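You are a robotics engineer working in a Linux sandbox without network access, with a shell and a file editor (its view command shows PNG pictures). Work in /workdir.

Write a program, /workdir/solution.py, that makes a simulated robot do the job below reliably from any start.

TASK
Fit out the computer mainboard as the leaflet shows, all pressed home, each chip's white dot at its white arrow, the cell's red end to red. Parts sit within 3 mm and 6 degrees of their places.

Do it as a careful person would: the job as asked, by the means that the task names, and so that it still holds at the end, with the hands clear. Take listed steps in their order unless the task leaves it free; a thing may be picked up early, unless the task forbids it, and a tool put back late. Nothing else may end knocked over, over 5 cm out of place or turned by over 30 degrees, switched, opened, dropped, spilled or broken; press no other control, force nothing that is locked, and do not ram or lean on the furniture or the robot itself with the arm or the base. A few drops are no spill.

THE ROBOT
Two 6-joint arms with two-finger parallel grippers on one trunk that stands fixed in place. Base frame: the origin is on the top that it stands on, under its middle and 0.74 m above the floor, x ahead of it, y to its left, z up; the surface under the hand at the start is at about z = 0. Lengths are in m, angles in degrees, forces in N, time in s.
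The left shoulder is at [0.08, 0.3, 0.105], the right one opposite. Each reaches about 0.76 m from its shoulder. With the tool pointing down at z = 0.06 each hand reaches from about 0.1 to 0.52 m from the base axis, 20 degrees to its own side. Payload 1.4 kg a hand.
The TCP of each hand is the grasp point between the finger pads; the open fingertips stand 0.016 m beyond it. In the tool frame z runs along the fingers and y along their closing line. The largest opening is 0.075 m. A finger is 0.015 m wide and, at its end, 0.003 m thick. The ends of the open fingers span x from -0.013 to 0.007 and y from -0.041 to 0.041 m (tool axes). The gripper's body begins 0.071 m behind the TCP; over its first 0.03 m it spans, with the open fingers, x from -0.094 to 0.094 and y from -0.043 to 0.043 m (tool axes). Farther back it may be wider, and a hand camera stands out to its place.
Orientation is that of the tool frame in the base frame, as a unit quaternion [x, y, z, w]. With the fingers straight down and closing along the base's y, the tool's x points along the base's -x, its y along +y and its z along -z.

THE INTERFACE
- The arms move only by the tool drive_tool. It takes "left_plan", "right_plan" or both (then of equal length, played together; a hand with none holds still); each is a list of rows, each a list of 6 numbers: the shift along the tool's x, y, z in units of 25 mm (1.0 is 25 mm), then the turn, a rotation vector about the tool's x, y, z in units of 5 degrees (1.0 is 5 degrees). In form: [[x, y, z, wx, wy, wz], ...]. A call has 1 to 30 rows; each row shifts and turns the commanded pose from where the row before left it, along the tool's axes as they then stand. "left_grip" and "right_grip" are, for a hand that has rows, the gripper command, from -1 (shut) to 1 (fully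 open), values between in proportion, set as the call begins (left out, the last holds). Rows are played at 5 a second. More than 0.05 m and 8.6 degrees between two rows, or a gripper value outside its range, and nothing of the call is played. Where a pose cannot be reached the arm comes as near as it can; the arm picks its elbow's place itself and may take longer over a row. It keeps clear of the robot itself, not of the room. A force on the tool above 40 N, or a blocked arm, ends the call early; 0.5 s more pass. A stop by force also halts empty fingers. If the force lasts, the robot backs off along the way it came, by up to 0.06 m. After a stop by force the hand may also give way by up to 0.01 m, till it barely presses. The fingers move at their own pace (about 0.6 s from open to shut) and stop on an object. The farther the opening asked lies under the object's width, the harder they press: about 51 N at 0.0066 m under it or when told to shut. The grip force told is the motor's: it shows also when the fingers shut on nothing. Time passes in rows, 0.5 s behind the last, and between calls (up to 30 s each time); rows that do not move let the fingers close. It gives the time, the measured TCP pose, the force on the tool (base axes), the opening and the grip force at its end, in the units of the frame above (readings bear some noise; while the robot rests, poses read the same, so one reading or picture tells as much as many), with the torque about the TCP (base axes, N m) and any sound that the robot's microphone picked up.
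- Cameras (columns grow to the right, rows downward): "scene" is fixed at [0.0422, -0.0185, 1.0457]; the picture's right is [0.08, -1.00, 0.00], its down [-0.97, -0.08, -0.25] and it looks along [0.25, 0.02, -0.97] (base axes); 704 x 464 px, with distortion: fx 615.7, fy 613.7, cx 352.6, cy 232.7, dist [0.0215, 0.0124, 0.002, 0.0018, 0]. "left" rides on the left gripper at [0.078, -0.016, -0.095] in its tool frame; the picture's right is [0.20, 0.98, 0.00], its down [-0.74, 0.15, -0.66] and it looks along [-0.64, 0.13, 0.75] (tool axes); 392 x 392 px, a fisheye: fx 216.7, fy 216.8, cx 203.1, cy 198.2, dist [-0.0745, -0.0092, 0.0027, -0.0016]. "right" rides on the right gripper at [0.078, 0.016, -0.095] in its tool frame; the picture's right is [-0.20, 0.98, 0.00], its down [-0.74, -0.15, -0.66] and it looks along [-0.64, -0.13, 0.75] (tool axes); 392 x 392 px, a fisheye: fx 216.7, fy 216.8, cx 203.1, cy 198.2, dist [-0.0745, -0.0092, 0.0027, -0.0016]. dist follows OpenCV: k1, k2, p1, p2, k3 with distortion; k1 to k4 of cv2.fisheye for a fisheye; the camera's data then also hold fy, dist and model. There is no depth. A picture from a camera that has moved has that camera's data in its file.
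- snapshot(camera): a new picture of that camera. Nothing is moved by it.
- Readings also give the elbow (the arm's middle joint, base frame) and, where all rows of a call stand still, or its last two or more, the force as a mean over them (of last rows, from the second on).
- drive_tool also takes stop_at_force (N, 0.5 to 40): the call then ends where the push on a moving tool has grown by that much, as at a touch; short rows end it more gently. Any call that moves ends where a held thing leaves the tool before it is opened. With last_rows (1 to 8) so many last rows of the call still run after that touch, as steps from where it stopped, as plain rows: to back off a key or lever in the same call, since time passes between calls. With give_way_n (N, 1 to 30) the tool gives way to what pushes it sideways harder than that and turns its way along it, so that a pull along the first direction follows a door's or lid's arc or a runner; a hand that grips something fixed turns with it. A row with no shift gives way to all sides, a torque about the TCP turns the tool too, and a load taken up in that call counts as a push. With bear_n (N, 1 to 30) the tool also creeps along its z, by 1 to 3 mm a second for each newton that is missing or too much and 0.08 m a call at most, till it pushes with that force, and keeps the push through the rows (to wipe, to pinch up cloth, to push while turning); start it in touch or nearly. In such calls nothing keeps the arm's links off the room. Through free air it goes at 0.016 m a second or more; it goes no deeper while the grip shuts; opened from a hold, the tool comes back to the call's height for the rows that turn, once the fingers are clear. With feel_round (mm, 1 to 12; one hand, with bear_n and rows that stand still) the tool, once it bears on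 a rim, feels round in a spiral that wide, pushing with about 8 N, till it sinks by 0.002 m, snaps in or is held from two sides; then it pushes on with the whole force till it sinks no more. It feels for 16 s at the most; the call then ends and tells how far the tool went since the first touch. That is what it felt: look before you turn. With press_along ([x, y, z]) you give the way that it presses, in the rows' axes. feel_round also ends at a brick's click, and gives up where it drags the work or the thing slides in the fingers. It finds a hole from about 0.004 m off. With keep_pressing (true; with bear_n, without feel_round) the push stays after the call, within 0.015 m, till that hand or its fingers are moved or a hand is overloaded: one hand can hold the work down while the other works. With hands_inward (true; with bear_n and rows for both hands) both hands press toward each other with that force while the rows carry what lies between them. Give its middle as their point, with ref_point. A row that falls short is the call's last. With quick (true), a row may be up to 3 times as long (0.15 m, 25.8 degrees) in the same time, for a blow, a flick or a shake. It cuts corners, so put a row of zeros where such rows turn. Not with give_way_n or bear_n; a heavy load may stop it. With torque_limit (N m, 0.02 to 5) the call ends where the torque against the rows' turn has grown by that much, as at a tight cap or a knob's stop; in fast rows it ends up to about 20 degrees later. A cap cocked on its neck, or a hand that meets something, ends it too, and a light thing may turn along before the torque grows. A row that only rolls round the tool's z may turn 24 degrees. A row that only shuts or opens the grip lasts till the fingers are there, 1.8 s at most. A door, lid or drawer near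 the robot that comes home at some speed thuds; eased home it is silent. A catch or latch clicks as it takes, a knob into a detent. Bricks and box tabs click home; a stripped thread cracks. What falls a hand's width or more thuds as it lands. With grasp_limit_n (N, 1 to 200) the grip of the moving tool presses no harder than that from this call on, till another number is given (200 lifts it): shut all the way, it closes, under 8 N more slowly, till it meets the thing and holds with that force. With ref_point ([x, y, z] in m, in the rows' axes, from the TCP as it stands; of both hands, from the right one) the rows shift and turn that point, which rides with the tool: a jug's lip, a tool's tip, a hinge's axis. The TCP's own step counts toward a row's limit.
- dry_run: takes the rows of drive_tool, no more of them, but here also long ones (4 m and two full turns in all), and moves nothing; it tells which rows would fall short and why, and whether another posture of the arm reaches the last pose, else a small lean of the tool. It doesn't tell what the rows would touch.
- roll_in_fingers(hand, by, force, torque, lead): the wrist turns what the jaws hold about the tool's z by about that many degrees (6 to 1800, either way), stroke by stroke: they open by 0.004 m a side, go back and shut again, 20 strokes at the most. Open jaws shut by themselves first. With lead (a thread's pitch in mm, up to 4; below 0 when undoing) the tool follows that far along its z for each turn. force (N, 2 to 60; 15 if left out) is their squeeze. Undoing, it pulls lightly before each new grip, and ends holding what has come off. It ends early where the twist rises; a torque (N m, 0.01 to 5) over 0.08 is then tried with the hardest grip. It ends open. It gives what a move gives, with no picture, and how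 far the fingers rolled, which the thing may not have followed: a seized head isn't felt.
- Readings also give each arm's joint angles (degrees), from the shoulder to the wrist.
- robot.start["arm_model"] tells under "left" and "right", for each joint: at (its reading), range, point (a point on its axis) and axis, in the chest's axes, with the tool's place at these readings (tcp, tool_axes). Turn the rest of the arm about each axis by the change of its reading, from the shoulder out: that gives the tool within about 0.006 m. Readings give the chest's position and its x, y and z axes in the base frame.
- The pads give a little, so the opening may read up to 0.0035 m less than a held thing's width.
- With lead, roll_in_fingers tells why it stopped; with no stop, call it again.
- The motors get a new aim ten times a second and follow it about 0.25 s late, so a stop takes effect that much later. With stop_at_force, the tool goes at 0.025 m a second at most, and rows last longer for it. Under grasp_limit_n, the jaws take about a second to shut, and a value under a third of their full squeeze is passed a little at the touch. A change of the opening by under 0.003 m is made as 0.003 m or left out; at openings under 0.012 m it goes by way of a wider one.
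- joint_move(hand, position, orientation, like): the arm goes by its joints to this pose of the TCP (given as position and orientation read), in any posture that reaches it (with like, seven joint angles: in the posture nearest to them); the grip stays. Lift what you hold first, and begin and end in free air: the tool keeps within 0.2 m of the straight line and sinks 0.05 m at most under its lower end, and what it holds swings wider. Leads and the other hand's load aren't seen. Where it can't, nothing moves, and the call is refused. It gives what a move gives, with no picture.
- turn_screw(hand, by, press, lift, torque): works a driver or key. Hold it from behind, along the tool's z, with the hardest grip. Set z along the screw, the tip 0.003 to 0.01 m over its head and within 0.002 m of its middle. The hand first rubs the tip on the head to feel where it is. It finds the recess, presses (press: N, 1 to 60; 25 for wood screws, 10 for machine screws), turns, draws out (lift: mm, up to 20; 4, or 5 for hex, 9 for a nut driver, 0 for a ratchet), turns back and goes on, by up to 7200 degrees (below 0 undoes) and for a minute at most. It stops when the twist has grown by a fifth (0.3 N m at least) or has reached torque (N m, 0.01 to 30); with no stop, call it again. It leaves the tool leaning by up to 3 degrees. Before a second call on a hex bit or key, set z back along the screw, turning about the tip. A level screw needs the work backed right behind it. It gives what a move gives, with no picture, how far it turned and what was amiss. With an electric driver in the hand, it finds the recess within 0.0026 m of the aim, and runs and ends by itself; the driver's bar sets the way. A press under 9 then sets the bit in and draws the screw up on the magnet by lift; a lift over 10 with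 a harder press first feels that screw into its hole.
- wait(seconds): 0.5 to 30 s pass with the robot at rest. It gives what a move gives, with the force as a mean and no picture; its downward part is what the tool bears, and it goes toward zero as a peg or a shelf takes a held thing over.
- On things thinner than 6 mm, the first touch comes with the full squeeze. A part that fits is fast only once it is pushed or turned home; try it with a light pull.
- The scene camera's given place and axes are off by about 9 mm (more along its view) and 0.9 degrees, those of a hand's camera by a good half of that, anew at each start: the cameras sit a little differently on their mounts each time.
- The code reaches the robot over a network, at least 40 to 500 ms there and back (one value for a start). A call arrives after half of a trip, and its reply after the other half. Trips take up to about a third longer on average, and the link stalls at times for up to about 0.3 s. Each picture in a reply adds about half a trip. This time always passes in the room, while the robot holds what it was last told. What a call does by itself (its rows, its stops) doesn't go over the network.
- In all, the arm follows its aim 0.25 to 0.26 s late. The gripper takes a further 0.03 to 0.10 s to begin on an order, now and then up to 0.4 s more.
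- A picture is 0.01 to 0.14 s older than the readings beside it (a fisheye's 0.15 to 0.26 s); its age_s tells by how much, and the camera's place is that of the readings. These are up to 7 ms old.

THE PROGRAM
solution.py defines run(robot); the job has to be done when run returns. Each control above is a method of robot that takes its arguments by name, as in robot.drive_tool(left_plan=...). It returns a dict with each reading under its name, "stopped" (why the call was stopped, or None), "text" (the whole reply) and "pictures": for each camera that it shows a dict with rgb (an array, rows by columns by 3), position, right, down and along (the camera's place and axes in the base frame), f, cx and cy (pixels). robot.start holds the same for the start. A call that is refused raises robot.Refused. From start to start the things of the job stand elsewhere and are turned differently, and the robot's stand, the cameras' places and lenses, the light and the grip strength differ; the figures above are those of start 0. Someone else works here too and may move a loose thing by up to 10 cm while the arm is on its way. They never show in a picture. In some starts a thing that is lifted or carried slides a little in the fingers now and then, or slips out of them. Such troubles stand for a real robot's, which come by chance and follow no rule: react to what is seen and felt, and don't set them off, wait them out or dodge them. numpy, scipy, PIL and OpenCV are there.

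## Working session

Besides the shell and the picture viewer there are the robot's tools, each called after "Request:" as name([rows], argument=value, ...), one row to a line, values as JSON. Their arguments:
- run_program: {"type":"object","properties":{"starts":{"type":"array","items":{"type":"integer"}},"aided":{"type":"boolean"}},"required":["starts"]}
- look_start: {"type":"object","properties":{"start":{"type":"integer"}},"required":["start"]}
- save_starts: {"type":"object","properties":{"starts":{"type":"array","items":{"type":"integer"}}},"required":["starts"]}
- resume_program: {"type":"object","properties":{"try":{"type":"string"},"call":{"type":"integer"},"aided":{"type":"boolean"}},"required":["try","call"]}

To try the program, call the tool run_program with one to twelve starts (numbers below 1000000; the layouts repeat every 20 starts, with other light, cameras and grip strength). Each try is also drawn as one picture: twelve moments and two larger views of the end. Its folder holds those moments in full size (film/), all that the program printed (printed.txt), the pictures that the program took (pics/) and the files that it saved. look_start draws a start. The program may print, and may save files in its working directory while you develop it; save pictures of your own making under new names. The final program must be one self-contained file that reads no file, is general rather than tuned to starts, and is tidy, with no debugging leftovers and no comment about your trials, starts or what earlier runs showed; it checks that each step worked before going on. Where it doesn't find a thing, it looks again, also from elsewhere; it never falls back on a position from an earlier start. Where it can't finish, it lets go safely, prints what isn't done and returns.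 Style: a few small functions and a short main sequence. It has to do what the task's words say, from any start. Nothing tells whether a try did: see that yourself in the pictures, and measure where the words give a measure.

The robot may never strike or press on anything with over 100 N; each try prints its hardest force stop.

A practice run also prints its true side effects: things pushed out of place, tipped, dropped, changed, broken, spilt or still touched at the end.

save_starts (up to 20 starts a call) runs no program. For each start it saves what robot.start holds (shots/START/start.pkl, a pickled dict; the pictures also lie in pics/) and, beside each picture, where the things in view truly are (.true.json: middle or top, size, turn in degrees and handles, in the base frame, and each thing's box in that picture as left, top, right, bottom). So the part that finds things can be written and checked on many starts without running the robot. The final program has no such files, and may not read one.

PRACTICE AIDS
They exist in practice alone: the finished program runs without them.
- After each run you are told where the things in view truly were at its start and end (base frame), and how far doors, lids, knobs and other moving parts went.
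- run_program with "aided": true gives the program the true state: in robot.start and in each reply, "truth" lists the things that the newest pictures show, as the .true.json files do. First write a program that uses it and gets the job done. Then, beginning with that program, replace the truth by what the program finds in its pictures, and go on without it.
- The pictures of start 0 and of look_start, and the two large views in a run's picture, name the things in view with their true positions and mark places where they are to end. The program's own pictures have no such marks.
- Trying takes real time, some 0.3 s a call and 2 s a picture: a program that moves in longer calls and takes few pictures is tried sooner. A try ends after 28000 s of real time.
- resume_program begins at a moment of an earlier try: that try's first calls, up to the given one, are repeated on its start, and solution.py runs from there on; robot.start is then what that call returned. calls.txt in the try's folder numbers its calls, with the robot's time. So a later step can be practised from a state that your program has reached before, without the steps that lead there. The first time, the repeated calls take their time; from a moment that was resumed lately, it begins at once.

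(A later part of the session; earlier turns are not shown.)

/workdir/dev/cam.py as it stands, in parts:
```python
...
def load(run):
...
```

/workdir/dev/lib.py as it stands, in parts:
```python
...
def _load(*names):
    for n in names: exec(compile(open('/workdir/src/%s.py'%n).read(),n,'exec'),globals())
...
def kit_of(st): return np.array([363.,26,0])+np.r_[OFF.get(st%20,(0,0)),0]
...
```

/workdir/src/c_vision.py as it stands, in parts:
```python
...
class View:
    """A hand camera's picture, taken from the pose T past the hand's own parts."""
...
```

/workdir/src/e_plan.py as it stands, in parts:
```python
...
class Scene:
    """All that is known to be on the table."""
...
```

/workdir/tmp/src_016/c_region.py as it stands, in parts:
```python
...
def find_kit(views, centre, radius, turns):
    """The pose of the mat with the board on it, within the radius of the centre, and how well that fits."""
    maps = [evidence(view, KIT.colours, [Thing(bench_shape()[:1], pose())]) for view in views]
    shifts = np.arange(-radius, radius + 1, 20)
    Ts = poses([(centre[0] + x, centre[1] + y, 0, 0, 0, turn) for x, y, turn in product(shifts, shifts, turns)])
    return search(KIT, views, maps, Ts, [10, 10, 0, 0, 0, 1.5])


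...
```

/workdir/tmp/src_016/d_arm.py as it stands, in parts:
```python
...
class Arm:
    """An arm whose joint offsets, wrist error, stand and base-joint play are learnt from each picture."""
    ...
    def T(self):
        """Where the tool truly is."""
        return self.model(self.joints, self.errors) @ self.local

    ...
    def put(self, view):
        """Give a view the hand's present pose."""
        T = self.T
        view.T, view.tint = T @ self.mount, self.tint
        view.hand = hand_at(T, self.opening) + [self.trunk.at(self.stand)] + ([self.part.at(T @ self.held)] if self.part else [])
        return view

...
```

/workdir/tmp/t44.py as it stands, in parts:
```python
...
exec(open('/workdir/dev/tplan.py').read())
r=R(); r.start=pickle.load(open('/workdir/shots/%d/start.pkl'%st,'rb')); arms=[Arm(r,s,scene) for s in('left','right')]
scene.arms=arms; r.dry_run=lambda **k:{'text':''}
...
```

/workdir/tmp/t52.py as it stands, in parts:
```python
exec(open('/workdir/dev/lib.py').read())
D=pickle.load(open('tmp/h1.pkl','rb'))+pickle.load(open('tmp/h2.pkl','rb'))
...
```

```bash
cd /workdir && python dev/tplan.py 0 1 2 10 13 17 2>&1 | tr '|' '\n' | grep -i "memo\|FAIL" | paste -sd' ' | fold -w 200; cat src/d_arm.py
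```

```text
 memo1:r8/0 y90 w4 tip-10.0   memo2:r8/0 y90 w4 tip-10.0   memo3:r8/0 y90 w4 tip-10.0   memo4:r8/0 y90 w4 tip-10.0   memo1:r8/0 y90 w4 tip-10.0   memo2:r8/0 y90 w4 tip-10.0   memo3:r8/0 y90 w4 tip-10.
0   memo4:r8/0 y90 w4 tip-10.0   memo1:r8/0 y90 w4 tip-10.0   memo2:r8/0 y90 w4 tip-10.0   memo3:r8/0 y90 w4 tip-10.0   memo4:r8/0 y90 w4 tip-10.0   memo1:r8/0 y90 w4 tip-10.0   memo2:r8/0 y90 w4 tip-
10.0   memo3:r8/0 y90 w4 tip-10.0   memo4:r8/0 y90 w4 tip-10.0   memo1:r8/0 y90 w4 tip-10.0   memo2:r8/0 y90 w4 tip-10.0   memo3:r8/0 y90 w4 tip-10.0   memo4:r8/0 y90 w4 tip-10.0   memo1:r8/0 y90 w4 t
ip-10.0   memo2:r8/0 y90 w4 tip-10.0   memo3:r8/0 y90 w4 tip-10.0   memo4:r8/0 y90 w4 tip-10.0 
# ---------------------------------------------------------------- arms

FINGER_POINTS = np.vstack([FINGERS[1].corners, Thing(FINGERS[1].solids[:1]).skin(300)[0], FINGERS[1].skin(120)[0],
                           FINGERS[1].samples[abs(FINGERS[1].samples[:, 2] - 16) < 0.1, :3]])
BODY = Thing([box(96, 55, (-135, -69), HAND, 16), disc(-44, 0, (-270, -135), 60, HAND, 25)])
BODY_POINTS = np.vstack([BODY.corners, BODY.samples[:, :3], BODY.skin(300)[0]])


def hand_room(Ts, opening, things, load=np.zeros((0, 3)), most=8.0):
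    """For each tool pose, how far hand and load stay clear of the things, less a margin that grows up the hand."""
    points = np.vstack([(FINGER_POINTS + [0, opening / 2, 0]) * [1, side, 1] for side in (-1, 1)] + [BODY_POINTS, load])
    gaps = gap(carry(Ts, points).reshape(-1, 3), things, most).reshape(len(Ts), -1)
    return np.where(gaps < most, gaps - np.clip(0.06 * (TIP - points[:, 2]), 0, 5), most).min(1)


def upright(x, y, z, yaw, lean=0):
    """The tool pointing down, turned by yaw and leaning about its closing line."""
    return pose(x, y, z, rz=yaw) @ pose(ry=180 + lean)


def rows_through(path):
    return [(step(A, B) / [25, 25, 25, 5, 5, 5]).round(6).tolist() for A, B in zip(path, path[1:])]


def pose_from(place, turn):
    T = np.eye(4)
    T[:3, :3], T[:3, 3] = turn.as_matrix(), np.multiply(place, 1000)
    return T


class Arm:
    """An arm whose joint offsets, wrist error, stand and base-joint play are learnt from each picture."""

    JITTER = spread_of(0.5, 0.5, 0.5, 0.2, 0.2, 0.2)
    STAND_DOUBT = spread_of(*[0] * 12, 10, 10, 2, 0.4, 0.4, 2, 0)
    STIFFNESS = np.array([1.4, 1.4, 1.4, 0.175, 0.175, 0.175])  # N m per degree
    STRETCHED, FOLDED = 47, 118  # bends of the elbow: below, the arm is too sluggish; above, the hand may meet its foot

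    def __init__(self, robot, side, scene):
        self.robot, self.side, self.scene, self.sign = robot, side, scene, 1 if side == 'left' else -1
        model, chest = robot.start['arm_model'][side], robot.start['chest position']
        self.used = np.flatnonzero(np.any(model['axis'], axis=1))
        self.zero, self.limits, axes, points = (np.array(model[k], float)[self.used] for k in ('at', 'range', 'axis', 'point'))
        self.axes, self.points = axes / norm(axes, axis=1, keepdims=True), (points + chest) * 1000
        self.tool = pose_from(np.add(model['tcp'], chest), Rotation.from_matrix(np.transpose(model['tool_axes'])))
        self.stand, self.errors, self.local = pose(), np.r_[np.zeros(18), -0.12], pose()
        self.doubt = spread_of(*[1.5] * 6, 2, 2, 2, 0.4, 0.4, 0.4, 0, 0, 2, 0, 0, 0, 0.04) + self.STAND_DOUBT
        self.joints, self.play, self.tint, self.trunk = self.zero, 0, np.zeros(3), Thing(trunk_shape(-self.sign))
        self.part, self.held, self.width, self.snapped = None, None, 0, False
        self.note(robot.start)
        self.aim = self.parked = self.joints
        picture = robot.start['pictures'][side]
        turn = Rotation.from_matrix(np.transpose([picture[k] for k in ('right', 'down', 'along')]))
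        self.mount = inv(self.chain(self.joints)[0]) @ pose_from(picture['position'], turn)

    def chain(self, joints):
        """The tool's pose as the motors tell it, and its Jacobian in the tool's axes."""
        links = poses(np.c_[np.zeros((6, 3)), self.axes * (joints - self.zero)[:, None]])
        links[:, :3, 3] = self.points - np.einsum('nij,nj->ni', links[:, :3, :3], self.points)
        for i in range(1, 6):
            links[i] = links[i - 1] @ links[i]
        T = links[5] @ self.tool
        axes = np.einsum('nij,nj->ni', links[:, :3, :3], self.axes)
        levers = T[:3, 3] - np.einsum('nij,nj->ni', links[:, :3, :3], self.points) - links[:, :3, 3]
        return T, np.c_[np.radians(np.cross(axes, levers)) @ T[:3, :3], axes @ T[:3, :3]].T

    def solve(self, T, joints):
        """Joint angles for a pose as the motors tell it, or None."""
        for _ in range(16):
            reached, jacobian = self.chain(joints)
            miss = step(reached, T)
            if abs(miss).max() < 0.005:
                return np.r_[joints[:5], (joints[5] + 180) % 360 - 180]
            change = np.linalg.solve(jacobian.T @ jacobian + 1e-4 * np.eye(6), jacobian.T @ miss)
            joints = joints + change * min(1, 40 / abs(change).max())
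        return None

    def slack(self, errors):
        return errors[:6] + np.r_[errors[18] * self.play, np.zeros(5)]

    def model(self, joints, errors):
        return poses(errors[12:18]) @ self.stand @ self.chain(joints + self.slack(errors))[0] @ poses(errors[6:12])

    @property
    def T(self):
        """Where the tool truly is."""
        return self.model(self.joints, self.errors) @ self.local

    @property
    def foot(self):
        return carry(self.stand, self.points)[0, :2]

    @property
    def holds(self):
        return max(self.width - 4, 1) < self.opening < self.width + 6

    def allows(self, joints, margin=0.0):
        return joints is not None and (abs(joints - self.limits.mean(1)) < np.ptp(self.limits, axis=1) / 2 - margin).all()

    def joints_for(self, T, margin=0.5):
        """The readings at which the tool truly has the pose T, or None where that is out of reach."""
        told = inv(poses(self.errors[12:18]) @ self.stand) @ T @ inv(poses(self.errors[6:12]) @ self.local)
        swing = np.degrees(np.arctan2(*(told[1::-1, 3] - self.points[0, 1::-1])))
        roll = (swing - np.degrees(np.arctan2(-told[0, 1], told[1, 1])) + 180) % 360 - 180
        if abs(roll) > 150 or norm(told[:2, 3] - self.points[0, :2]) > 680:
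            return None
        joints = self.solve(told, np.array([swing, 25, 78, 77, 90, roll]))
        if joints is not None:
            joints = joints - self.slack(self.errors)
        return joints if self.allows(joints, margin) else None

    def unfolded(self, joints):
        """A posture above the given one in which the hand is well clear of the arm's foot."""
        joints = joints + max(joints[2] - self.FOLDED, 0) * np.array([0, 0, -1, 1, 0, 0])
        return np.clip(joints, *(self.limits + [0.5, -0.5]).T)

    def folds_clear(self, joints):
        """Whether the hand keeps clear of the robot's body at these joint angles, with a little to spare."""
        return joints[2] < self.FOLDED or self.dry_run(*(joints + [0, 0, 2, 0, 0, 0]).round())

    @lru_cache(None)
    def dry_run(self, *joints):
        stops = [self.aim, self.unfolded(self.aim), self.unfolded(np.array(joints)), joints]
        path = np.vstack([np.linspace(a, b, n) for a, b, n in zip(stops, stops[1:], (5, 16, 9))])
        return 'body' not in self.robot.dry_run(**{self.side + '_plan': rows_through([self.chain(a)[0] for a in path])})['text']

    def push(self, joints, point, force):
        """How far the command must lead the joints for a point of the tool to press straight down with the force."""
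        T, jacobian = self.chain(joints + self.errors[:6])
        down = -force * T[2, :3]
        return (np.degrees(down) @ jacobian[:3] + np.cross(point, down) @ jacobian[3:]) / 1000 / self.STIFFNESS

    def surroundings(self, but=None):
        return self.scene.known(but) + [self.trunk.at(self.stand)]

    def note(self, reply):
        """Take in a reply's readings."""
        read = pose_from(reply[self.side + '_position'], Rotation.from_quat(reply[self.side + '_orientation']))
        told = np.array(reply[self.side + '_joint angles'])[self.used]
        joints = self.solve(read, told)
        joints = told if joints is None else joints
        self.play, self.joints = np.clip(self.play + (joints[0] - self.joints[0]) / 0.15, -1, 1), joints
        self.opening, self.text = reply[self.side + '_opening'] * 1000, reply['text']
        self.snapped = (self.snapped or 'snap' in self.text) and 'pop' not in self.text

    def drive(self, *stops, opening=None, pace=35, rest=2):
        """Move the command through these joint angles and let it rest; a stop on the way is trouble."""
        stops = [self.aim] + [np.clip(joints, self.limits[:, 0] + 0.3, self.limits[:, 1] - 0.3) for joints in stops]
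        angles = [self.aim]
        for first, last in zip(stops, stops[1:]):
            whole = step(self.chain(first)[0], self.chain(last)[0])
            n = np.ceil(max(norm(whole[:3]) / pace, norm(whole[3:]) / 7.8, abs(last - first).max() / 12))
            angles += list(np.linspace(first, last, int(n) + 1)[1:])
        rows = rows_through([self.chain(joints)[0] for joints in angles]) + [[0] * 6] * rest
        grip = {} if opening is None else {self.side + '_grip': float(np.clip(opening / 37.5 - 1, -1, 1))}
        for i in range(0, len(rows), 30):
            try:
                reply = self.robot.drive_tool(**{self.side + '_plan': rows[i:i + 30]}, **grip)
            except self.robot.Refused as refusal:
                raise Trouble(f'a move was refused ({refusal})')
            self.note(reply)
            stopped = reply['stopped'] or 'out of reach' in self.text
            self.aim = angles[min(i + 30, len(angles) - 1)]
            if stopped or abs(self.aim - self.joints).max() > 6 + norm(reply[self.side + '_ft_force']) / 2:
                self.aim = self.joints
            if self.part and not self.holds:
                self.part.last, self.part = self.T @ self.held, None
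                raise Trouble('it slipped out of the fingers')
            if stopped:
                raise Stopped(f'the {self.side} arm was stopped ({reply["stopped"] or "out of reach"})')

    def goal(self, T):
        joints = self.joints_for(T)
        if joints is None:
            raise Trouble(f'out of the {self.side} arm\'s reach')
        return joints

    def go(self, T, **options):
        """A short move to the pose T."""
        self.drive(self.goal(T), **options)

    def rise(self, height, **options):
        """Go straight up, or where the arm can't do that, tip it back at the shoulder."""
        joints = self.joints_for(pose(z=height) @ self.T)
        self.drive(self.joints - [0, height / 6, 0, 0, 0, 0] if joints is None else joints, **options)

    def settle(self, T, within, tries):
        """Work the tool to the pose T against the joints' friction; `within` is given in the board's axes."""
        goal, lead = self.goal(T), self.aim - self.joints
        for _ in range(tries):
            miss = step(self.T, T).reshape(2, 3) @ self.T[:3, :3].T
            if (abs(miss.ravel()) < within).all():
                return
            lead = np.clip(lead, -1.5, 1.5)
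            self.drive(goal + lead)
            lead += 0.7 * (goal - self.joints)

    def travel(self, goal, opening=None):
        """A long move to these joint angles, by the lowest way that keeps clear of everything."""
        start, end = self.unfolded(self.joints), self.unfolded(goal)
        (first, _), (last, _) = self.chain(start), self.chain(end)
        whole = step(first, last)
        n = int(max(norm(whole[:3]) / 32, norm(whole[3:]) / 7, abs(end - start)[5] / 7)) + 2
        bent, straight = np.linspace(start, end, n), []
        for joints, place in zip(bent, np.linspace(first[:3, 3], last[:3, 3], n)):
            T = self.chain(joints)[0]
            T[:3, 3] = place
            straight.append(self.solve(T, joints))
        ways = [np.array(straight), bent] if all(self.allows(j) and j[2] < self.FOLDED + 1 for j in straight) else [bent]
        load = carry(self.held, self.part.corners) if self.part else np.zeros((0, 3))
        width = self.opening if opening is None else opening
        best, least = None, np.inf
        for lift, way in product((0, 4, 8, 13, 20), ways):
            if lift < least:
                way = way - [0, lift, 0, 0, 0, 0]
                Ts = np.array([self.model(joints, self.errors) for a, b in zip(way, way[1:])
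                               for joints in np.linspace(a, b, 3, endpoint=False)])
                cost = lift + 2 * np.maximum(7 - hand_room(Ts, width, self.surroundings(), load, 12.0), 0).sum()
                best, least = (way, cost) if cost < least else (best, least)
        self.drive(*best, end, goal, opening=opening, pace=42)

    def put(self, view):
        """Give a view the hand's present pose."""
        T = self.T
        view.T, view.tint = T @ self.mount, self.tint
        view.hand = hand_at(T, self.opening) + [self.trunk.at(self.stand)] + ([self.part.at(T @ self.held)] if self.part else [])
        return view

    def snap(self):
        return self.put(View(self.robot.snapshot(camera=self.side)['pictures'][self.side]))

    def learn(self, view):
        """Learn from the known things in a view where the hand truly is; tells the share and number of edges that fit."""
        self.local = pose()
        guess = self.T
        slopes = np.transpose([step(guess, self.model(self.joints, self.errors + 0.01 * e)) for e in np.eye(19)]) / 0.01
        spread = slopes @ self.doubt @ slopes.T + self.JITTER
        off, left, fit, count = align([self.put(view)], self.scene.landmarks(), self.scene.known(), guess, spread,
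                                      np.trace(spread) > 6)
        if fit > 0.4:
            gain = self.doubt @ slopes.T @ inv(spread)
            self.errors = self.errors - gain @ off
            self.doubt = self.doubt - gain @ (spread - left) @ gain.T
            self.local = inv(self.T) @ guess @ inv(poses(off))
        return fit, count

    def look(self, view=None):
        """Take a picture and learn from it. Where it fits badly, see whether the mat lies elsewhere."""
        view, before = view or self.snap(), dict(vars(self))
        view.fit, count = self.learn(view)
        if view.fit < 0.5:
            first = dict(vars(self))
            vars(self).update(before)
            shift, _ = find_kit([self.put(view)], (0, 0), 100, (0,))
            self.stand, self.doubt = inv(shift) @ self.stand, self.doubt + self.STAND_DOUBT
            fit, more = self.learn(view)
            if fit > 0.5 and more > 1.25 * count + 40:
                view.fit = fit
            else:
                vars(self).update(first)
        if view.fit > 0.4:
            self.tint = tint_of(self.put(view), self.scene.known())
        return self.put(view)

    def fit_fingers(self, views, needed):
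        """Set the camera's place on the hand by where the open fingers show in the mean of the views, if they fit that well."""
        view, hand, pivot = copy(views[0]), hand_at(pose(), 75), pose(z=10)
        view.rgb, view.T, view.hand = np.mean([other.rgb ** 2.2 for other in views], 0) ** (1 / 2.2), self.mount, []
        pivot[:3, :3], blur = self.mount[:3, :3], Thing([box(900, 900, (200, 209), (130, 150, 160), 0)], pose())
        off, _, fit, _ = align([view], hand[:2], [blur] + hand, pivot, spread_of(4, 4, 8, 0.1, 0.1, 0.1), True)
        if fit > needed:
            self.mount = inv(about(pivot, off)) @ self.mount
        return fit > needed
```

```bash
cd /workdir && sed -n 100,160p src/c_region.py; sed -n 75,190p src/e_plan.py
```

```text
def search(looks, views, maps, Ts, shake, lay=lambda Ts: Ts):
    """Climb from the trial poses to the best one; `lay` puts poses on the ground. Also tells how well it fits."""
    rng = np.random.default_rng(0)

    def rate(Ts):
        totals = np.concatenate([looks.score(Ts[i:i + 500], views, maps)[0] for i in range(0, len(Ts), 500)])
        return totals, carry(Ts, looks.middle[None])[:, 0]

    Ts = lay(Ts)
    totals, middles = rate(Ts)
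    for keep, size in ((60, 1), (50, 0.8), (40, 0.6), (25, 0.5), (15, 0.4), (10, 0.3), (6, 0.2), (3, 0.12), (1, 0.08)):
        best = np.argsort(-totals * 0.985 ** middles[:, 2])[:keep]
        steps = rng.normal(size=(20 + 200 // keep, len(best), 6)) * shake * size
        steps[0] = 0
        pivots = poses(np.c_[middles[best], np.zeros((len(best), 3))])
        Ts = lay((about(pivots, steps) @ Ts[best]).reshape(-1, 4, 4))
        totals, middles = rate(Ts)
        heirs = (totals * 0.96 ** middles[:, 2]).reshape(-1, len(best)).argmax(0) * len(best) + np.arange(len(best))
        Ts, totals, middles = Ts[heirs], totals[heirs], middles[heirs]
    return Ts[0], looks.quality(Ts, views, maps)[0]


def lying(thing, views, scene, centre, radius):
    """The likeliest pose of a thing that lies any way up within the radius of the centre, and how well that fits."""
    rng, n, looks = np.random.default_rng(0), 6000, thing.looks
    ground, maps = skyline(scene), [evidence(view, looks.colours, scene) for view in views]
    places = np.array([(*(centre[:2] + d), 0) for d in product(np.arange(-radius, radius + 1, 3.0), repeat=2)])
    places[:, 2] = ground(places) + np.ptp(thing.corners, axis=0).min() / 2
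    signs = np.zeros(len(places))
    for view, values in zip(views, maps):
        x, y = np.clip(view.project(places), 0, 391).astype(int).T
        signs += cv2.blur(np.nan_to_num(values).max(0), (7, 7))[y, x]
    odds = np.maximum(signs, 0) ** 2 * (places[:, 2] < 70) + 1e-6
    places = places[rng.choice(len(places), n, p=odds / odds.sum())]
    tilts = np.c_[np.zeros((n, 3)), rng.normal(size=(n, 2)) * rng.choice([1, 10, 22], (n, 1)), np.zeros(n)]
    Ts = (poses(np.c_[places, np.zeros((n, 2)), rng.uniform(-180, 180, n)]) @ poses(tilts)
          @ FACES[rng.choice(6, n, p=[0.4, 0.15, 0.15, 0.05, 0.05, 0.2])] @ pose(*-looks.middle))
    return search(looks, views, maps, Ts, [3, 3, 0, 7, 7, 8], lambda Ts: grounded(thing, Ts, ground))


def rolled_flat(thing, T, views, scene):
    """A thing's likeliest poses near T, one on each of its four long faces."""
    ground, maps = skyline(scene), [evidence(view, thing.looks.colours, scene) for view in views]
    rolls = np.outer(np.degrees(np.arctan2(T[2, 0], T[2, 2])) + [0, 90, 180, 270], np.eye(6)[4])
    return [search(thing.looks, views, maps, rolled[None], [4, 4, 0, 0, 0, 4], lambda Ts: grounded(thing, Ts, ground))[0]
            for rolled in T @ about(pose(*thing.middle), rolls)]


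KIT = Looks(Thing(board_shape() + bench_shape()[1:]), 2500)


def find_kit(views, centre, radius, turns):
    """The pose of the mat with the board on it, within the radius of the centre, and how well that fits."""
    maps = [evidence(view, KIT.colours, [Thing(bench_shape()[:1], pose())]) for view in views]
    shifts = np.arange(-radius, radius + 1, 20)
    Ts = poses([(centre[0] + x, centre[1] + y, 0, 0, 0, turn) for x, y, turn in product(shifts, shifts, turns)])
    return search(KIT, views, maps, Ts, [10, 10, 0, 0, 0, 1.5])


def dot_lead(chip, views):
    """How much more a chip's +y end than its other end shows a light dot and a dark notch, in percent."""
            cost = 12 * rank + 0.5 * slant(T @ G) + DICE.normal() * 5 * max(part.setbacks - 1, 0)
            yield [Grip(G @ pose(z=depth - TIP), faces.width, cost + 3 * (faces.deepest - depth))
                   for depth in np.arange(faces.deepest, faces.shallowest - 0.1, -0.4)]


def reaches(arm, T, grip, pressing=False):
    """Whether the arm can hold a part at the pose T and above it, with some joint travel to spare."""
    joints = arm.joints_for(T @ grip.T, 3)
    if joints is None or joints[2] < arm.STRETCHED:
        return False
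    if pressing and not arm.allows(joints + arm.push(joints, inv(grip.T)[:3, 3], 25), 0.5):
        return False
    return arm.joints_for(pose(z=20) @ T @ grip.T, 1.5) is not None


def has_room(arm, part, T, grip):
    """Whether the hand can come down on a part at the pose T and shut without meeting anything else."""
    things, H = arm.surroundings(part), T @ grip.T
    way = np.array([approach(H, by) for by in (0, 10, 22)])
    return (hand_room(way[:1], grip.width, things, most=6.0)[0] > 0.8
            and hand_room(way[:1], grip.width + 4, [part.at(T)], most=6.0)[0] > 0
            and hand_room(way, grip.width + GAPE, things, most=6.0).min() > 0.8)


def folds_clear(arm, H):
    """Whether the arm keeps clear of the robot's body with the tool at the pose H and above it."""
    postures = (arm.joints_for(approach(H, by)) for by in (0, HOVER))
    return all(joints is None or arm.folds_clear(joints) for joints in postures)


def approach(H, by):
    """The tool's pose H drawn back upward, in the plane of the finger pads."""
    up = H[2, :3] * [1, 0, 1]
    return H @ pose(*by * up / norm(up))


def deepest_grip(arm, part, row, places):
    grip = next((grip for grip in row if all(has_room(arm, part, T, grip) for T in places)), None)
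    return grip if grip and all(folds_clear(arm, T @ grip.T) for T in places) else None


def direct_plans(arms, part, T):
    """The ways to take a part from the pose T straight home, as arm, grip and home; the better ones first."""
    options = [(row[0].cost + slant(home @ row[0].T), row, home) for row in grips_on(part, T) for home in part.homes
               if slant(home @ row[0].T) < 41]
    for (cost, row, home), arm in product(sorted(options, key=lambda option: option[0]), arms):
        if reaches(arm, home, row[0], True) and reaches(arm, T, row[0]):
            grip = deepest_grip(arm, part, row, (T, home))
            if grip:
                yield cost + grip.cost - row[0].cost, arm, grip, home


def topple(T):
    """0 for a part that is upright, 1 on its side, 2 upside down."""
    return int(T[2, 2] < 0.6) + int(T[2, 2] < -0.6)


def takings(arms, part, T):
    """The arms and rows of grips by which a part can be taken from the pose T."""
    for row, arm in product(sorted(grips_on(part, T), key=lambda row: row[0].cost), arms):
        if reaches(arm, T, row[0]) and has_room(arm, part, T, row[-1]):
            yield arm, row


def leads_on(arms, part, T):
    """Whether a part at the pose T can go straight home or, if it lies toppled, be turned up further."""
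    if topple(T):
        return any(slant(part.homes[0] @ row[0].T) < 90 * topple(T) - 28 for _, row in takings(arms, part, T))
    return any(direct_plans(arms, part, T))


def free_spots(arm, part, face):
    """Poses, on the given face and with any yaw, in which the part can lie on bare mat or table; near ones first."""
    lying_so, n = face @ pose(*-part.middle), 2000
    corners = carry(lying_so, part.corners)
    footprint = np.array(list(product(np.linspace(-1, 1, 9), np.linspace(-1, 1, 9), [0]))) * (abs(corners).max(0) + 11)
    spots = poses(np.c_[DICE.uniform((-215, -380), (125, 380), (n, 2)), np.zeros((n, 3)), DICE.uniform(-180, 180, n)])
    heights = skyline(arm.surroundings(part))(carry(spots, footprint))
    spots[:, 2, 3] = heights.max(1) - corners[:, 2].min()
    from_feet = np.min([norm(spots[:, :2, 3] - other.foot, axis=1) for other in arm.scene.arms], 0)
    spots = spots[(np.ptp(heights, axis=1) < 0.5) & (heights.max(1) < MAT_TOP + 1) & (from_feet > 225)]
    return spots[np.argsort(norm(spots[:, :2, 3] - part.last[:2, 3] / 2, axis=1) - 6 * spots[:, 2, 3])] @ lying_so


def tipped(part, spot, grip, by):
    """The part's pose over a spot, tipped about the closing line so that the tool leans less."""
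    axis = pose(*part.middle - grip.T[:3, 3]) @ grip.T
    T = min((spot @ about(axis, [0, 0, 0, 0, way * by, 0]) for way in (-1, 1)), key=lambda T: slant(T @ grip.T))
    return pose(z=carry(spot, part.corners)[:, 2].min() - carry(T, part.corners)[:, 2].min()) @ T


def staging_plans(arms, part):
    """Ways to set a part down so that the job can go on from there: arm, grip and pose."""
    rows, now = list(takings(arms, part, part.T)), topple(part.T)
    onward = [(face, by) for by in (0, 12, 24) for face in FACES if topple(face) < max(now, 1)]
    for (face, by), (arm, row) in product(onward + [(face, 0) for face in FACES if 0 < topple(face) == now], rows):
        if slant(tipped(part, face, row[0], by) @ row[0].T) < 42:
            spots = [(spot, tipped(part, spot, row[0], by)) for spot in free_spots(arm, part, face)[:80]]
            for spot, T in [(spot, T) for spot, T in spots if reaches(arm, T, row[0])][:12]:
                grip = deepest_grip(arm, part, row, (part.T, T))
                if grip and leads_on(arms, part, spot):
                    yield arm, grip, T


def plan(arms, part):
    """The arm, the grip, and the pose to bring the part to (its home, or else a spot on the way there), or None."""
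    direct = [way for _, way in zip(range(4), direct_plans(arms, part, part.T))]
    return min(direct, key=lambda way: way[0])[1:] if direct else next(staging_plans(arms, part), None)
```

```bash
cd /workdir && cat src/a_geom.py; sed -n 1,62p src/b_model.py
```

```text
"""Fits out the mainboard: finds board and parts with the hand cameras, sets each part in and presses it home.

Lengths are in mm and angles in degrees. Poses are 4 x 4 matrices in the board's frame: origin on the table
under the board's middle, x to the back, y to the left, z up.
"""
from collections import namedtuple
from contextlib import suppress
from copy import copy
from functools import lru_cache
from itertools import product

import cv2
import numpy as np
from numpy.linalg import inv, norm
from scipy.optimize import linear_sum_assignment
from scipy.spatial import ConvexHull
from scipy.spatial.transform import Rotation

METAL = (153, 159, 166)  # bare metal has this colour facing up; facing sideways it mirrors what is around


class Trouble(Exception):
    """A step did not work."""


class Stopped(Trouble):
    """The robot ended a move early."""


class DeadEnd(Trouble):
    """Trying the step again at once would not help."""


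# ---------------------------------------------------------------- poses and shapes

def poses(steps):
    """Poses from rows of shift and rotation vector."""
    steps = np.asarray(steps, float)
    T = np.zeros(steps.shape[:-1] + (4, 4))
    T[..., :3, :3] = Rotation.from_rotvec(np.radians(steps[..., 3:]).reshape(-1, 3)).as_matrix().reshape(T[..., :3, :3].shape)
    T[..., :3, 3], T[..., 3, 3] = steps[..., :3], 1
    return T


def pose(x=0, y=0, z=0, rx=0, ry=0, rz=0):
    return poses([x, y, z, rx, ry, rz])


def step(A, B):
    """Shift and rotation vector that lead from pose A to pose B, in A's axes."""
    T = inv(A) @ B
    return np.r_[T[:3, 3], Rotation.from_matrix(T[:3, :3]).as_rotvec(degrees=True)]


def carry(T, points):
    return points @ np.swapaxes(T[..., :3, :3], -1, -2) + T[..., None, :3, 3]


def about(pivot, by):
    """The motion that makes a step in the pivot's axes."""
    return pivot @ poses(by) @ inv(pivot)


class Solid:
    """A convex piece of one colour; its edges are sampled every `pitch` mm (0: not at all)."""

    def __init__(self, corners, colour, pitch=2.0):
        self.corners, self.colour = np.array(corners, float), colour
        self.hull = ConvexHull(self.corners)
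        self.planes = self.hull.equations[np.unique(self.hull.equations.round(4) + 0.0, axis=0, return_index=True)[1]]
        self.middle, self.mirror, self.side_colour = self.corners.mean(0), colour == METAL, np.nan
        self.radius = norm(self.corners - self.middle, axis=1).max()
        on = abs(self.corners @ self.planes[:, :3].T + self.planes[:, 3]) < 1e-3
        samples = []
        for i, j in zip(*np.nonzero(np.triu(on.astype(int) @ on.T >= 2, 1))):
            along = self.corners[j] - self.corners[i]
            length = norm(along)
            if pitch and length > 1.2:
                n = max(1, int((length - 1.5) / pitch))
                samples += [np.r_[self.corners[i] + along * (0.5 + (k - (n - 1) / 2) * pitch / length), along / length]
                            for k in range(n)]
        self.samples = np.reshape(samples, (-1, 6))


def box(xs, ys, zs, colour, pitch=2.0):
    """A box from three ranges; a single number stands for a range from -it to +it."""
    return Solid(list(product(*[(-r, r) if np.isscalar(r) else r for r in (xs, ys, zs)])), colour, pitch)


def ring(radius, n):
    angles = (np.arange(n) + 0.5) * 2 * np.pi / n
    return zip(radius * np.cos(angles), radius * np.sin(angles))


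def disc(x, y, zs, radius, colour, pitch=1.5):
    return Solid([(x + a, y + b, z) for a, b in ring(radius * 1.03, 8 if radius < 3 else 12) for z in zs], colour, pitch)


def rod(ys, radius, colour, pitch=1.5):
    return Solid([(a, y, b) for a, b in ring(radius * 1.01, 16) for y in ys], colour, pitch)


class Thing:
    """Solids that move together, at the pose T (None while it isn't known)."""

    shiny = False

    def __init__(self, solids, T=None):
        self.solids, self.T = solids, T
        self.corners = np.vstack([s.corners for s in solids])
        self.samples = np.vstack([s.samples for s in solids])
        self.colours = np.vstack([np.tile(s.colour, (len(s.samples), 1)) for s in solids])
        self.low, self.high = (np.array([end(s.corners, 0) for s in solids]) for end in (np.min, np.max))
        self.middle = (self.low.min(0) + self.high.max(0)) / 2

    def at(self, T):
        other = copy(self)
        other.T = T
        return other

    def skin(self, n):
        """About n points spread over the outside: places, normals, their solids' numbers, and the area of each."""
        rng = np.random.default_rng(0)
        faces = np.vstack([s.corners[s.hull.simplices] for s in self.solids])
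        normals = np.vstack([s.hull.equations[:, :3] for s in self.solids])
        owners = np.repeat(np.arange(len(self.solids)), [len(s.hull.simplices) for s in self.solids])
        areas = np.cumsum(norm(np.cross(faces[:, 1] - faces[:, 0], faces[:, 2] - faces[:, 0]), axis=1) / 2)
        i = rng.permutation(np.searchsorted(areas, (np.arange(n) + 0.5) * areas[-1] / n))
        points = np.einsum('nk,nkj->nj', rng.dirichlet((1, 1, 1), n), faces[i])
        bare = gap(points + 0.02 * normals[i], [self.at(pose())]) > 0
        return points[bare], normals[i][bare], owners[i][bare], areas[-1] / n


def gap(points, things, most=8.0):
    """How far each point stays clear of the things; below 0 it is inside one."""
    least = np.full(len(points), most)
    for thing in things:
        local = carry(inv(thing.T), points)
        near = np.flatnonzero(((local > thing.low.min(0) - most) & (local < thing.high.max(0) + most)).all(1))
        close = ((local[near, None] > thing.low - most) & (local[near, None] < thing.high + most)).all(2)
        for k in np.flatnonzero(close.any(0)):
            i, planes = near[close[:, k]], thing.solids[k].planes
            least[i] = np.minimum(least[i], (local[i] @ planes[:, :3].T + planes[:, 3]).max(1))
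    return least


def skyline(things):
    """A function that gives the height of the things at x and y."""
    heights, half = np.zeros((1400, 1400), np.float32), 700
    outlines = [carry(thing.T, solid.corners) for thing in things for solid in thing.solids]
    for corners in sorted(outlines, key=lambda c: c[:, 2].max()):
        cv2.fillConvexPoly(heights, cv2.convexHull(np.int32(corners[:, 1::-1].round() + half)), corners[:, 2].max())
    return lambda points: heights[tuple(np.moveaxis(np.clip(points[..., :2] + half + 0.5, 0, 1399).astype(int), -1, 0))]


def cast(things, eye, rays):
    """Distance to, and colour of, the first solid on each ray."""
    depth, colour = np.full(len(rays), 1e4), np.full((len(rays), 3), np.nan)
    for thing in things:
        origin, ways = (eye - thing.T[:3, 3]) @ thing.T[:3, :3], rays @ thing.T[:3, :3]
        for solid in thing.solids:
            to = solid.middle - origin
            cone = to @ to - solid.radius ** 2
            i = np.flatnonzero(ways @ to > np.sqrt(cone)) if cone > 0 else np.arange(len(rays))
            if len(i):
                slope = solid.planes[:, :3] @ ways[i].T + 1e-12
                reach = -(solid.planes[:, :3] @ origin + solid.planes[:, 3])[:, None] / slope
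                fronts = np.where(slope < 0, reach, -1e9)
                enter, leave = fronts.max(0), np.where(slope > 0, reach, 1e9).min(0)
                hit = (enter < leave) & (enter > 0) & (enter < depth[i])
                depth[i[hit]], colour[i[hit]] = enter[hit], solid.colour
                if solid.mirror:
                    colour[i[hit & (solid.planes[fronts.argmax(0), :3] @ thing.T[2, :3] < 0.6)]] = solid.side_colour
    return depth, colour


# ---------------------------------------------------------------- what the things look like

GREEN, BLACK, WHITE, CREAM, RED = (42, 96, 63), (42, 44, 48), (206, 212, 219), (162, 163, 152), (165, 52, 49)
MAT, TABLE, WOOD, PINK, HAND = (120, 148, 175), (29, 102, 100), (155, 130, 95), (205, 141, 171), (55, 59, 62)
PURPLE, GREY, GOLD, BLUE, VAGUE = (98, 73, 128), (107, 110, 122), (165, 135, 55), (54, 90, 184), (np.nan,) * 3
YELLOW, GAPS, CAPS = (210, 183, 62), (84, 88, 92), (140, 143, 145)
MAT_TOP, BOARD_TOP = 14.0, 27.6

# name: socket's x and y, half length, half width, colour, mark in the middle
CHIPS = {'processor': (48, 108, 25.9, 6.8, PURPLE, GOLD), 'video chip': (48, 30, 25.9, 6.8, WHITE, GOLD),
         'clock crystal': (48, -30, 9.2, 5.1, METAL, None), 'system chip': (0, 116, 18.3, 6.8, GREY, RED),
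         'letters chip': (0, 56, 18.3, 6.8, GREY, BLUE), 'sound chip': (0, -4, 18.3, 6.8, BLACK, None),
         'right port chip': (-48, 30, 25.9, 6.8, BLACK, None), 'left port chip': (-48, 108, 25.9, 6.8, BLACK, None)}
MEMORY_SLOTS = (0, -22, -44, -66)


def around(middle, half):
    return middle - half, middle + half


def cradle(x, y, foot, inner, outer, half, floor, top, colour):
    """A U-shaped rest across y."""
    return [box(around(x, inner), around(y, half), (foot, floor), colour)] + [
        box((x + s * inner, x + s * outer), around(y, half), (foot, top), colour) for s in (-1, 1)]


def board_shape():
    z = BOARD_TOP
    solids = [box(85.5, 153.6, (15, z - 1.7), CREAM, 0), box(84.5, 153, (z - 1.6, z), GREEN, 0),
              box((40.9, 67.5), (-140.5, -98.1), (z, z + 5), BLACK)]
    for x, y, length, width, _, _ in CHIPS.values():
        solids.append(box(around(x, width + 3.7), around(y, length + 1.7), (z, z + 4.2), BLACK, 2.5))
        solids.append(Solid([(x + a, y + length + b, h) for a, b in ((0, 2.9), (5.6, 7.5), (-5.6, 7.5))
                             for h in (z, z + 0.02)], WHITE))
    solids += [box(around(x, 3.7), around(-95, 47.8), (z, z + 6), WHITE, 3) for x in MEMORY_SLOTS]
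    solids += [disc(73, y, (z, z + 12), 3.8, VAGUE, 0) for y in (142, -1, -41)]
    for s in (-1, 1):
        solids += [box((s * 85.5, s * 88.7), 156.9, (MAT_TOP, z + 6.3), CREAM, 4),
                   box(88.7, (s * 153.6, s * 156.9), (MAT_TOP, z + 6.3), CREAM, 4),
                   box(around(-50, 6), around(-23 + s * 12.5, 2.9), (z, z + 6.9), METAL),
                   box(around(52.1, 7.1), around(-68.1 + s * 14.5, 1.2), (z, z + 12.5), BLACK if s > 0 else RED)]
        solids += cradle(52.1, -68.1 + s * 8, z, 7.4, 10, 2.6, z + 3.3, z + 8.5, BLACK)
    return solids


def bench_shape():
    """The table and the mat with its fixed blocks, racks and rests."""
    z = MAT_TOP
    solids = [box(900, 900, (-9, 0), TABLE, 0), box(149.1, 369.6, (z - 0.05, z), MAT, 4),
              box(149.09, 369.59, (0, z - 0.05), WOOD, 4),
              box((53.2, 66.7), (-336.4, -305), (z, 21.1), PINK), box((45.2, 53.2), (-336.4, -329.2), (z, 21.1), PINK)]
    for s in (-1, 1):
        solids += [box((s * 89.5, s * 100.5), 17.9, (z, 25.3), WOOD, 3), box(17.9, (s * 157.5, s * 168.5), (z, 25.3), WOOD, 3)]
        solids += cradle(114.7, -235.5 + s * 9.3, z, 7.3, 9.5, 2, 19.7, 26.2, WOOD)
        solids += cradle(118.3, -320.9 + s * 12.6, z, 3.3, 6.2, 2.6, 23.8, 25.8, WOOD)
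        solids += [box((x + k, x + 5.2 * k), around(-255.7 + s * 28.4, 5.8), (z, 18.7), WOOD)
                   for x in (-1, -40.1, -79.2, -118.2) for k in (-1, 1)]
    for y, lengths in ((232.3, (21.6, 14, 21.6, 14)), (320.3, (4.8, 21.6, 14, 21.6))):
        solids += [box(around(x, 6.2 if length > 5 else 4.5), around(y, length), (z, 24.2), PINK)
                   for x, length in zip((-110, -40, 30, 100), lengths)]
    return solids
```

```bash
cd /workdir && cat > tmp/t57.py <<'E'
exec(open('/workdir/dev/lib.py').read()); _load('e_plan')
class R: pass
scene=Scene()
for st in range(20):
    r=R(); r.start=pickle.load(open('/workdir/shots/%d/start.pkl'%st,'rb')); arms=[Arm(r,s,scene) for s in('left','right')]
    views=[a.put(View(r.start['pictures'][a.side])) for a in arms]; o=kit_of(st); out=[]
    for turns in ((0,),range(-40,41,8)):
        t=time.time(); T,q=find_kit(views,(360,0),200,turns); out.append('%s yaw %.1f q %.2f %.1fs'%((T[:2,3]-o[:2]).round(),np.degrees(np.arctan2(T[1,0],T[0,0])),q,time.time()-t))
    print(st,' | '.join(out))
E
python tmp/t57.py
```

```text
0 [-2. -3.] yaw 0.1 q 0.57 1.6s | [-3. -3.] yaw 0.1 q 0.57 2.5s
1 [-8.  1.] yaw -1.8 q 0.55 1.5s | [-8.  1.] yaw -1.7 q 0.55 2.3s
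2 [-1.  3.] yaw -0.6 q 0.45 1.3s | [-1.  3.] yaw -0.6 q 0.45 2.2s
3 [ 0. -8.] yaw -0.8 q 0.41 1.3s | [  1. -12.] yaw -1.1 q 0.41 2.3s
4 [ 7. -2.] yaw 0.9 q 0.44 1.4s | [ 7. -2.] yaw 1.0 q 0.45 2.2s
5 [-3.  4.] yaw -1.3 q 0.45 1.3s | [-3.  4.] yaw -1.3 q 0.45 2.1s
6 [-12.   8.] yaw -1.1 q 0.54 1.2s | [-12.   8.] yaw -1.0 q 0.54 2.1s
7 [5. 1.] yaw -0.7 q 0.55 1.4s | [5. 1.] yaw -0.7 q 0.55 2.2s
8 [ 3. -3.] yaw 1.6 q 0.32 1.4s | [ 3. -3.] yaw 1.5 q 0.32 2.3s
9 [-16.  -8.] yaw -2.4 q 0.50 1.4s | [-16.  -9.] yaw -2.4 q 0.50 2.2s
10 [-8.  1.] yaw -3.9 q 0.60 1.4s | [-6. -0.] yaw -3.6 q 0.60 2.4s
11 [-12.   5.] yaw -0.6 q 0.43 1.4s | [-12.   5.] yaw -0.6 q 0.43 2.4s
12 [ -3. -10.] yaw 0.4 q 0.55 1.5s | [ -1. -10.] yaw 0.9 q 0.55 2.4s
13 [ 5. 14.] yaw -4.0 q 0.41 1.4s | [-23.   1.] yaw 9.1 q 0.49 2.2s
14 [ -1. -11.] yaw -1.2 q 0.47 1.4s | [ -1. -11.] yaw -1.1 q 0.47 2.3s
15 [-1.  2.] yaw 1.1 q 0.41 1.4s | [-0.  2.] yaw 1.4 q 0.40 2.2s
16 [-1. -4.] yaw -0.5 q 0.35 1.4s | [ 1. -4.] yaw -0.7 q 0.35 2.4s
17 [4. 3.] yaw 0.3 q 0.54 1.4s | [5. 3.] yaw 0.3 q 0.53 2.3s
18 [-3.  0.] yaw 1.3 q 0.51 1.5s | [-3.  0.] yaw 1.2 q 0.51 2.3s
19 [ 4. -1.] yaw 0.3 q 0.50 1.4s | [ 4. -3.] yaw 0.2 q 0.50 2.4s
```

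```bash
cd /workdir && cut -c1-220 dev/fake.py; grep -h "kit (" runs/01[4-7]_start{13,33,53,73,93}/trace.txt 2>/dev/null | head; grep -c RESTAND runs/01[67]*/trace.txt | grep -v ':0'
```

```text
# a crude stand-in: flat-colour pictures, ideal grips, snaps when near home
import sys,os,pickle,json
st=int(sys.argv[1]); TROUBLE=sys.argv[2:]; sys.argv=sys.argv[:1]
exec(open('/workdir/dev/tplan.py').read())
os.makedirs('/workdir/tmp/fake%d'%st,exist_ok=True); os.chdir('/workdir/tmp/fake%d'%st)
sys.path.insert(0,'/workdir'); import solution as S
rng=np.random.default_rng(st)
scene.fixed[-1]=Thing(stand_shape(40 if 'decoy' in TROUBLE else 0),pose(10))
class Fake:
    class Refused(Exception): pass
    def __init__(s):
        s.start=pickle.load(open('/workdir/shots/%d/start.pkl'%st,'rb')); s.r=dict(s.start); s.pics=dict(s.start['pictures']); s.t=0
        s.arms={k:Arm(s,k,scene) for k in ('left','right')}; s.cmd={}
        for k,a in s.arms.items(): a.stand=pose(*-kit_of(st)); a.errors[:6]=rng.normal(size=6)*[.7,.5,.5,1,1,1]; a.errors[18]=0; s.cmd[k]=a.chain(a.joints)[0]; a.mount=pose(*rng.normal(size=3)*2)@a.mount
        for k,rests in RESTS.items():
            for p,T in zip([p for p in scene.parts if p.kind==k],rests): p.lay(T@HALF_TURN if p.name=='left port chip' else T)
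        for p in scene.parts[-2:]: p.lay(loose_pose(scene,p,st))
    def drop(s,p,T):
        F=min(FACES,key=lambda F:-F[2,:3]@T[2,:3]); T=T@about(pose(*p.middle),np.r_[0,0,0,np.degrees(np.cross(F[2,:3],T[2,:3]))])
        P=carry(T,np.vstack([p.looks.points,p.corners])); T[2,3]+=(skyline(scene.known(p))(P)-P[:,2]).max(); p.lay(T)
    def drive_tool(s,**kw):
        text=''
        for k,a in s.arms.items():
            if k+'_plan' not in kw: continue
            assert 1<=len(kw[k+'_plan'])<=30
            if k+'_grip' in kw:
                want=37.5*(kw[k+'_grip']+1); tip=(a.T@[0,0,TIP-2,1])[:3]
                if want<1 and not a.part:
                    a.opening=0
                    for p in scene.parts:
                        for f in p.faces:
                            if p.T is not None and norm(carry(p.T,np.array([f.middle]))[0]-tip)<7 and abs(p.T[:3,0 if f.yaw else 1]@a.T[:3,1])>.95: a.part,a.held,a.opening,p.T=p,inv(a.T)@p.T,f.width-1.1,None
                elif want>1:
                    if a.part and want>a.opening:
                        p,a.part=a.part,None
                        if p.done: p.lay(p.seat)
                        else: s.drop(p,a.T@a.held)
                    if not a.part: a.opening=want
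            for row in kw[k+'_plan']:
                assert norm(row[:3])<=2 and norm(row[3:])<=1.72,row
                s.cmd[k]=s.cmd[k]@poses(np.array(row)*[25,25,25,5,5,5]); q=a.solve(s.cmd[k],a.joints); s.t+=.2
                if not a.allows(q): print('FAKE out of reach',q); continue
                old=a.joints; a.joints=q
                if a.part:
                    for h in sorted([h for p in scene.parts if p.name[-9:]==a.part.name[-9:] or p.kind==a.part.kind=="memory" for h in p.homes],key=lambda h:norm(step(h,a.T@a.held))):
                        if norm((a.T@a.held)[:2,3]-h[:2,3])<25 and (a.T@a.held)[2,3]<h[2,3]:
                            a.joints=old; e=step(h,a.T@a.held)
                            if not a.part.done and abs(e[:2]).max()<2 and abs(e[5])<5: a.part.done,a.part.seat,text=True,h,'heard: snap'
                            break
                if a.joints is q:
                    room=hand_room(a.T[None],a.opening+1,a.surroundings())[0]
                    if room<-1.5: print('FAKE collision',len(S.LOG),k,a.T[:3,3],room)
            if a.part and 'slip' in TROUBLE and not a.part.done and len(kw[k+'_plan'])>8 and a.T[2,3]>70 and a.part.kind!='memory' and rng.random()<.15:
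                print('FAKE slip',a.part.name); p,a.part,a.opening=a.part,None,0; s.drop(p,pose(*rng.normal(size=2)*15)@a.T@a.held@pose(rz=rng.normal()*30))
            if 'move' in TROUBLE and len(kw[k+'_plan'])>8 and rng.random()<.05:
                p=rng.choice([p for p in scene.parts if p.T is not None and not p.done and p.kind!='memory'] or [None])
                if p: print('FAKE move',p.name); s.drop(p,pose(*rng.uniform(-40,40,2))@p.T@pose(rz=rng.normal()*30))
            T=a.chain(a.joints)[0]; s.r[k+'_position']=T[:3,3]/1000; s.r[k+'_orientation']=Rotation.from_matrix(T[:3,:3]).as_quat(); s.r[k+'_joint angles']=np.insert(a.joints,2,0); s.r[k+'_opening']=a.opening/1000
        s.t+=.5
        return dict(s.r,stopped=None,text=text,time=s.t)
    def dry_run(s,**k): return {'text':''}
    def snapshot(s,camera):
        a=s.arms[camera]; v=a.put(View(s.pics[camera])); g=np.dstack(np.meshgrid(np.arange(392.),np.arange(392.)))
        things=[t for t in scene.known() if t is not scene.fixed[-1] or 'decoy' in TROUBLE]+[Thing(leaflet_shape(),pose())]+v.hand; im=0
        for d in ((-.25,-.25),(.25,.25)):
            c=cast(things,v.T[:3,3],v.rays(g+d).reshape(-1,3))[1]; im=im+np.nan_to_num(c,nan=110).reshape(392,392,3)/2
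        im=cv2.GaussianBlur(im,(0,0),.6)+rng.normal(size=im.shape)*2
        return dict(s.r,text='',time=s.t,pictures={camera:dict(s.pics[camera],rgb=np.clip(im,0,255).astype(np.uint8))})
S.run(Fake()); print('FAKE not home:',[p.name for p in scene.parts if not p.done])
[4 3s]   kit (327.5 -72.9 0.0 yaw -4 tilt 0) 0.38
[491 592s]   kit (-0.1 0.5 0.0 yaw -0 tilt 0) 0.50
[493 594s]   kit (3.4 4.6 0.0 yaw -2 tilt 0) 0.52
[562 686s]   kit (-42.5 -16.1 0.0 yaw -1 tilt 0) 0.46
[564 692s]   kit (-4.1 2.4 0.0 yaw 2 tilt 0) 0.42
[566 694s]   kit (44.0 -5.6 0.0 yaw -2 tilt 0) 0.38
[4 4s]   kit (321.2 -69.1 0.0 yaw -4 tilt 0) 0.44
[388 583s]   kit (-41.4 -32.1 0.0 yaw -3 tilt 0) 0.47
[479 697s]   kit (-2.2 0.7 -0.0 yaw -1 tilt 0) 0.53
[545 805s]   kit (-47.9 -14.1 0.0 yaw 1 tilt 0) 0.50
runs/016_start51/trace.txt:2
```

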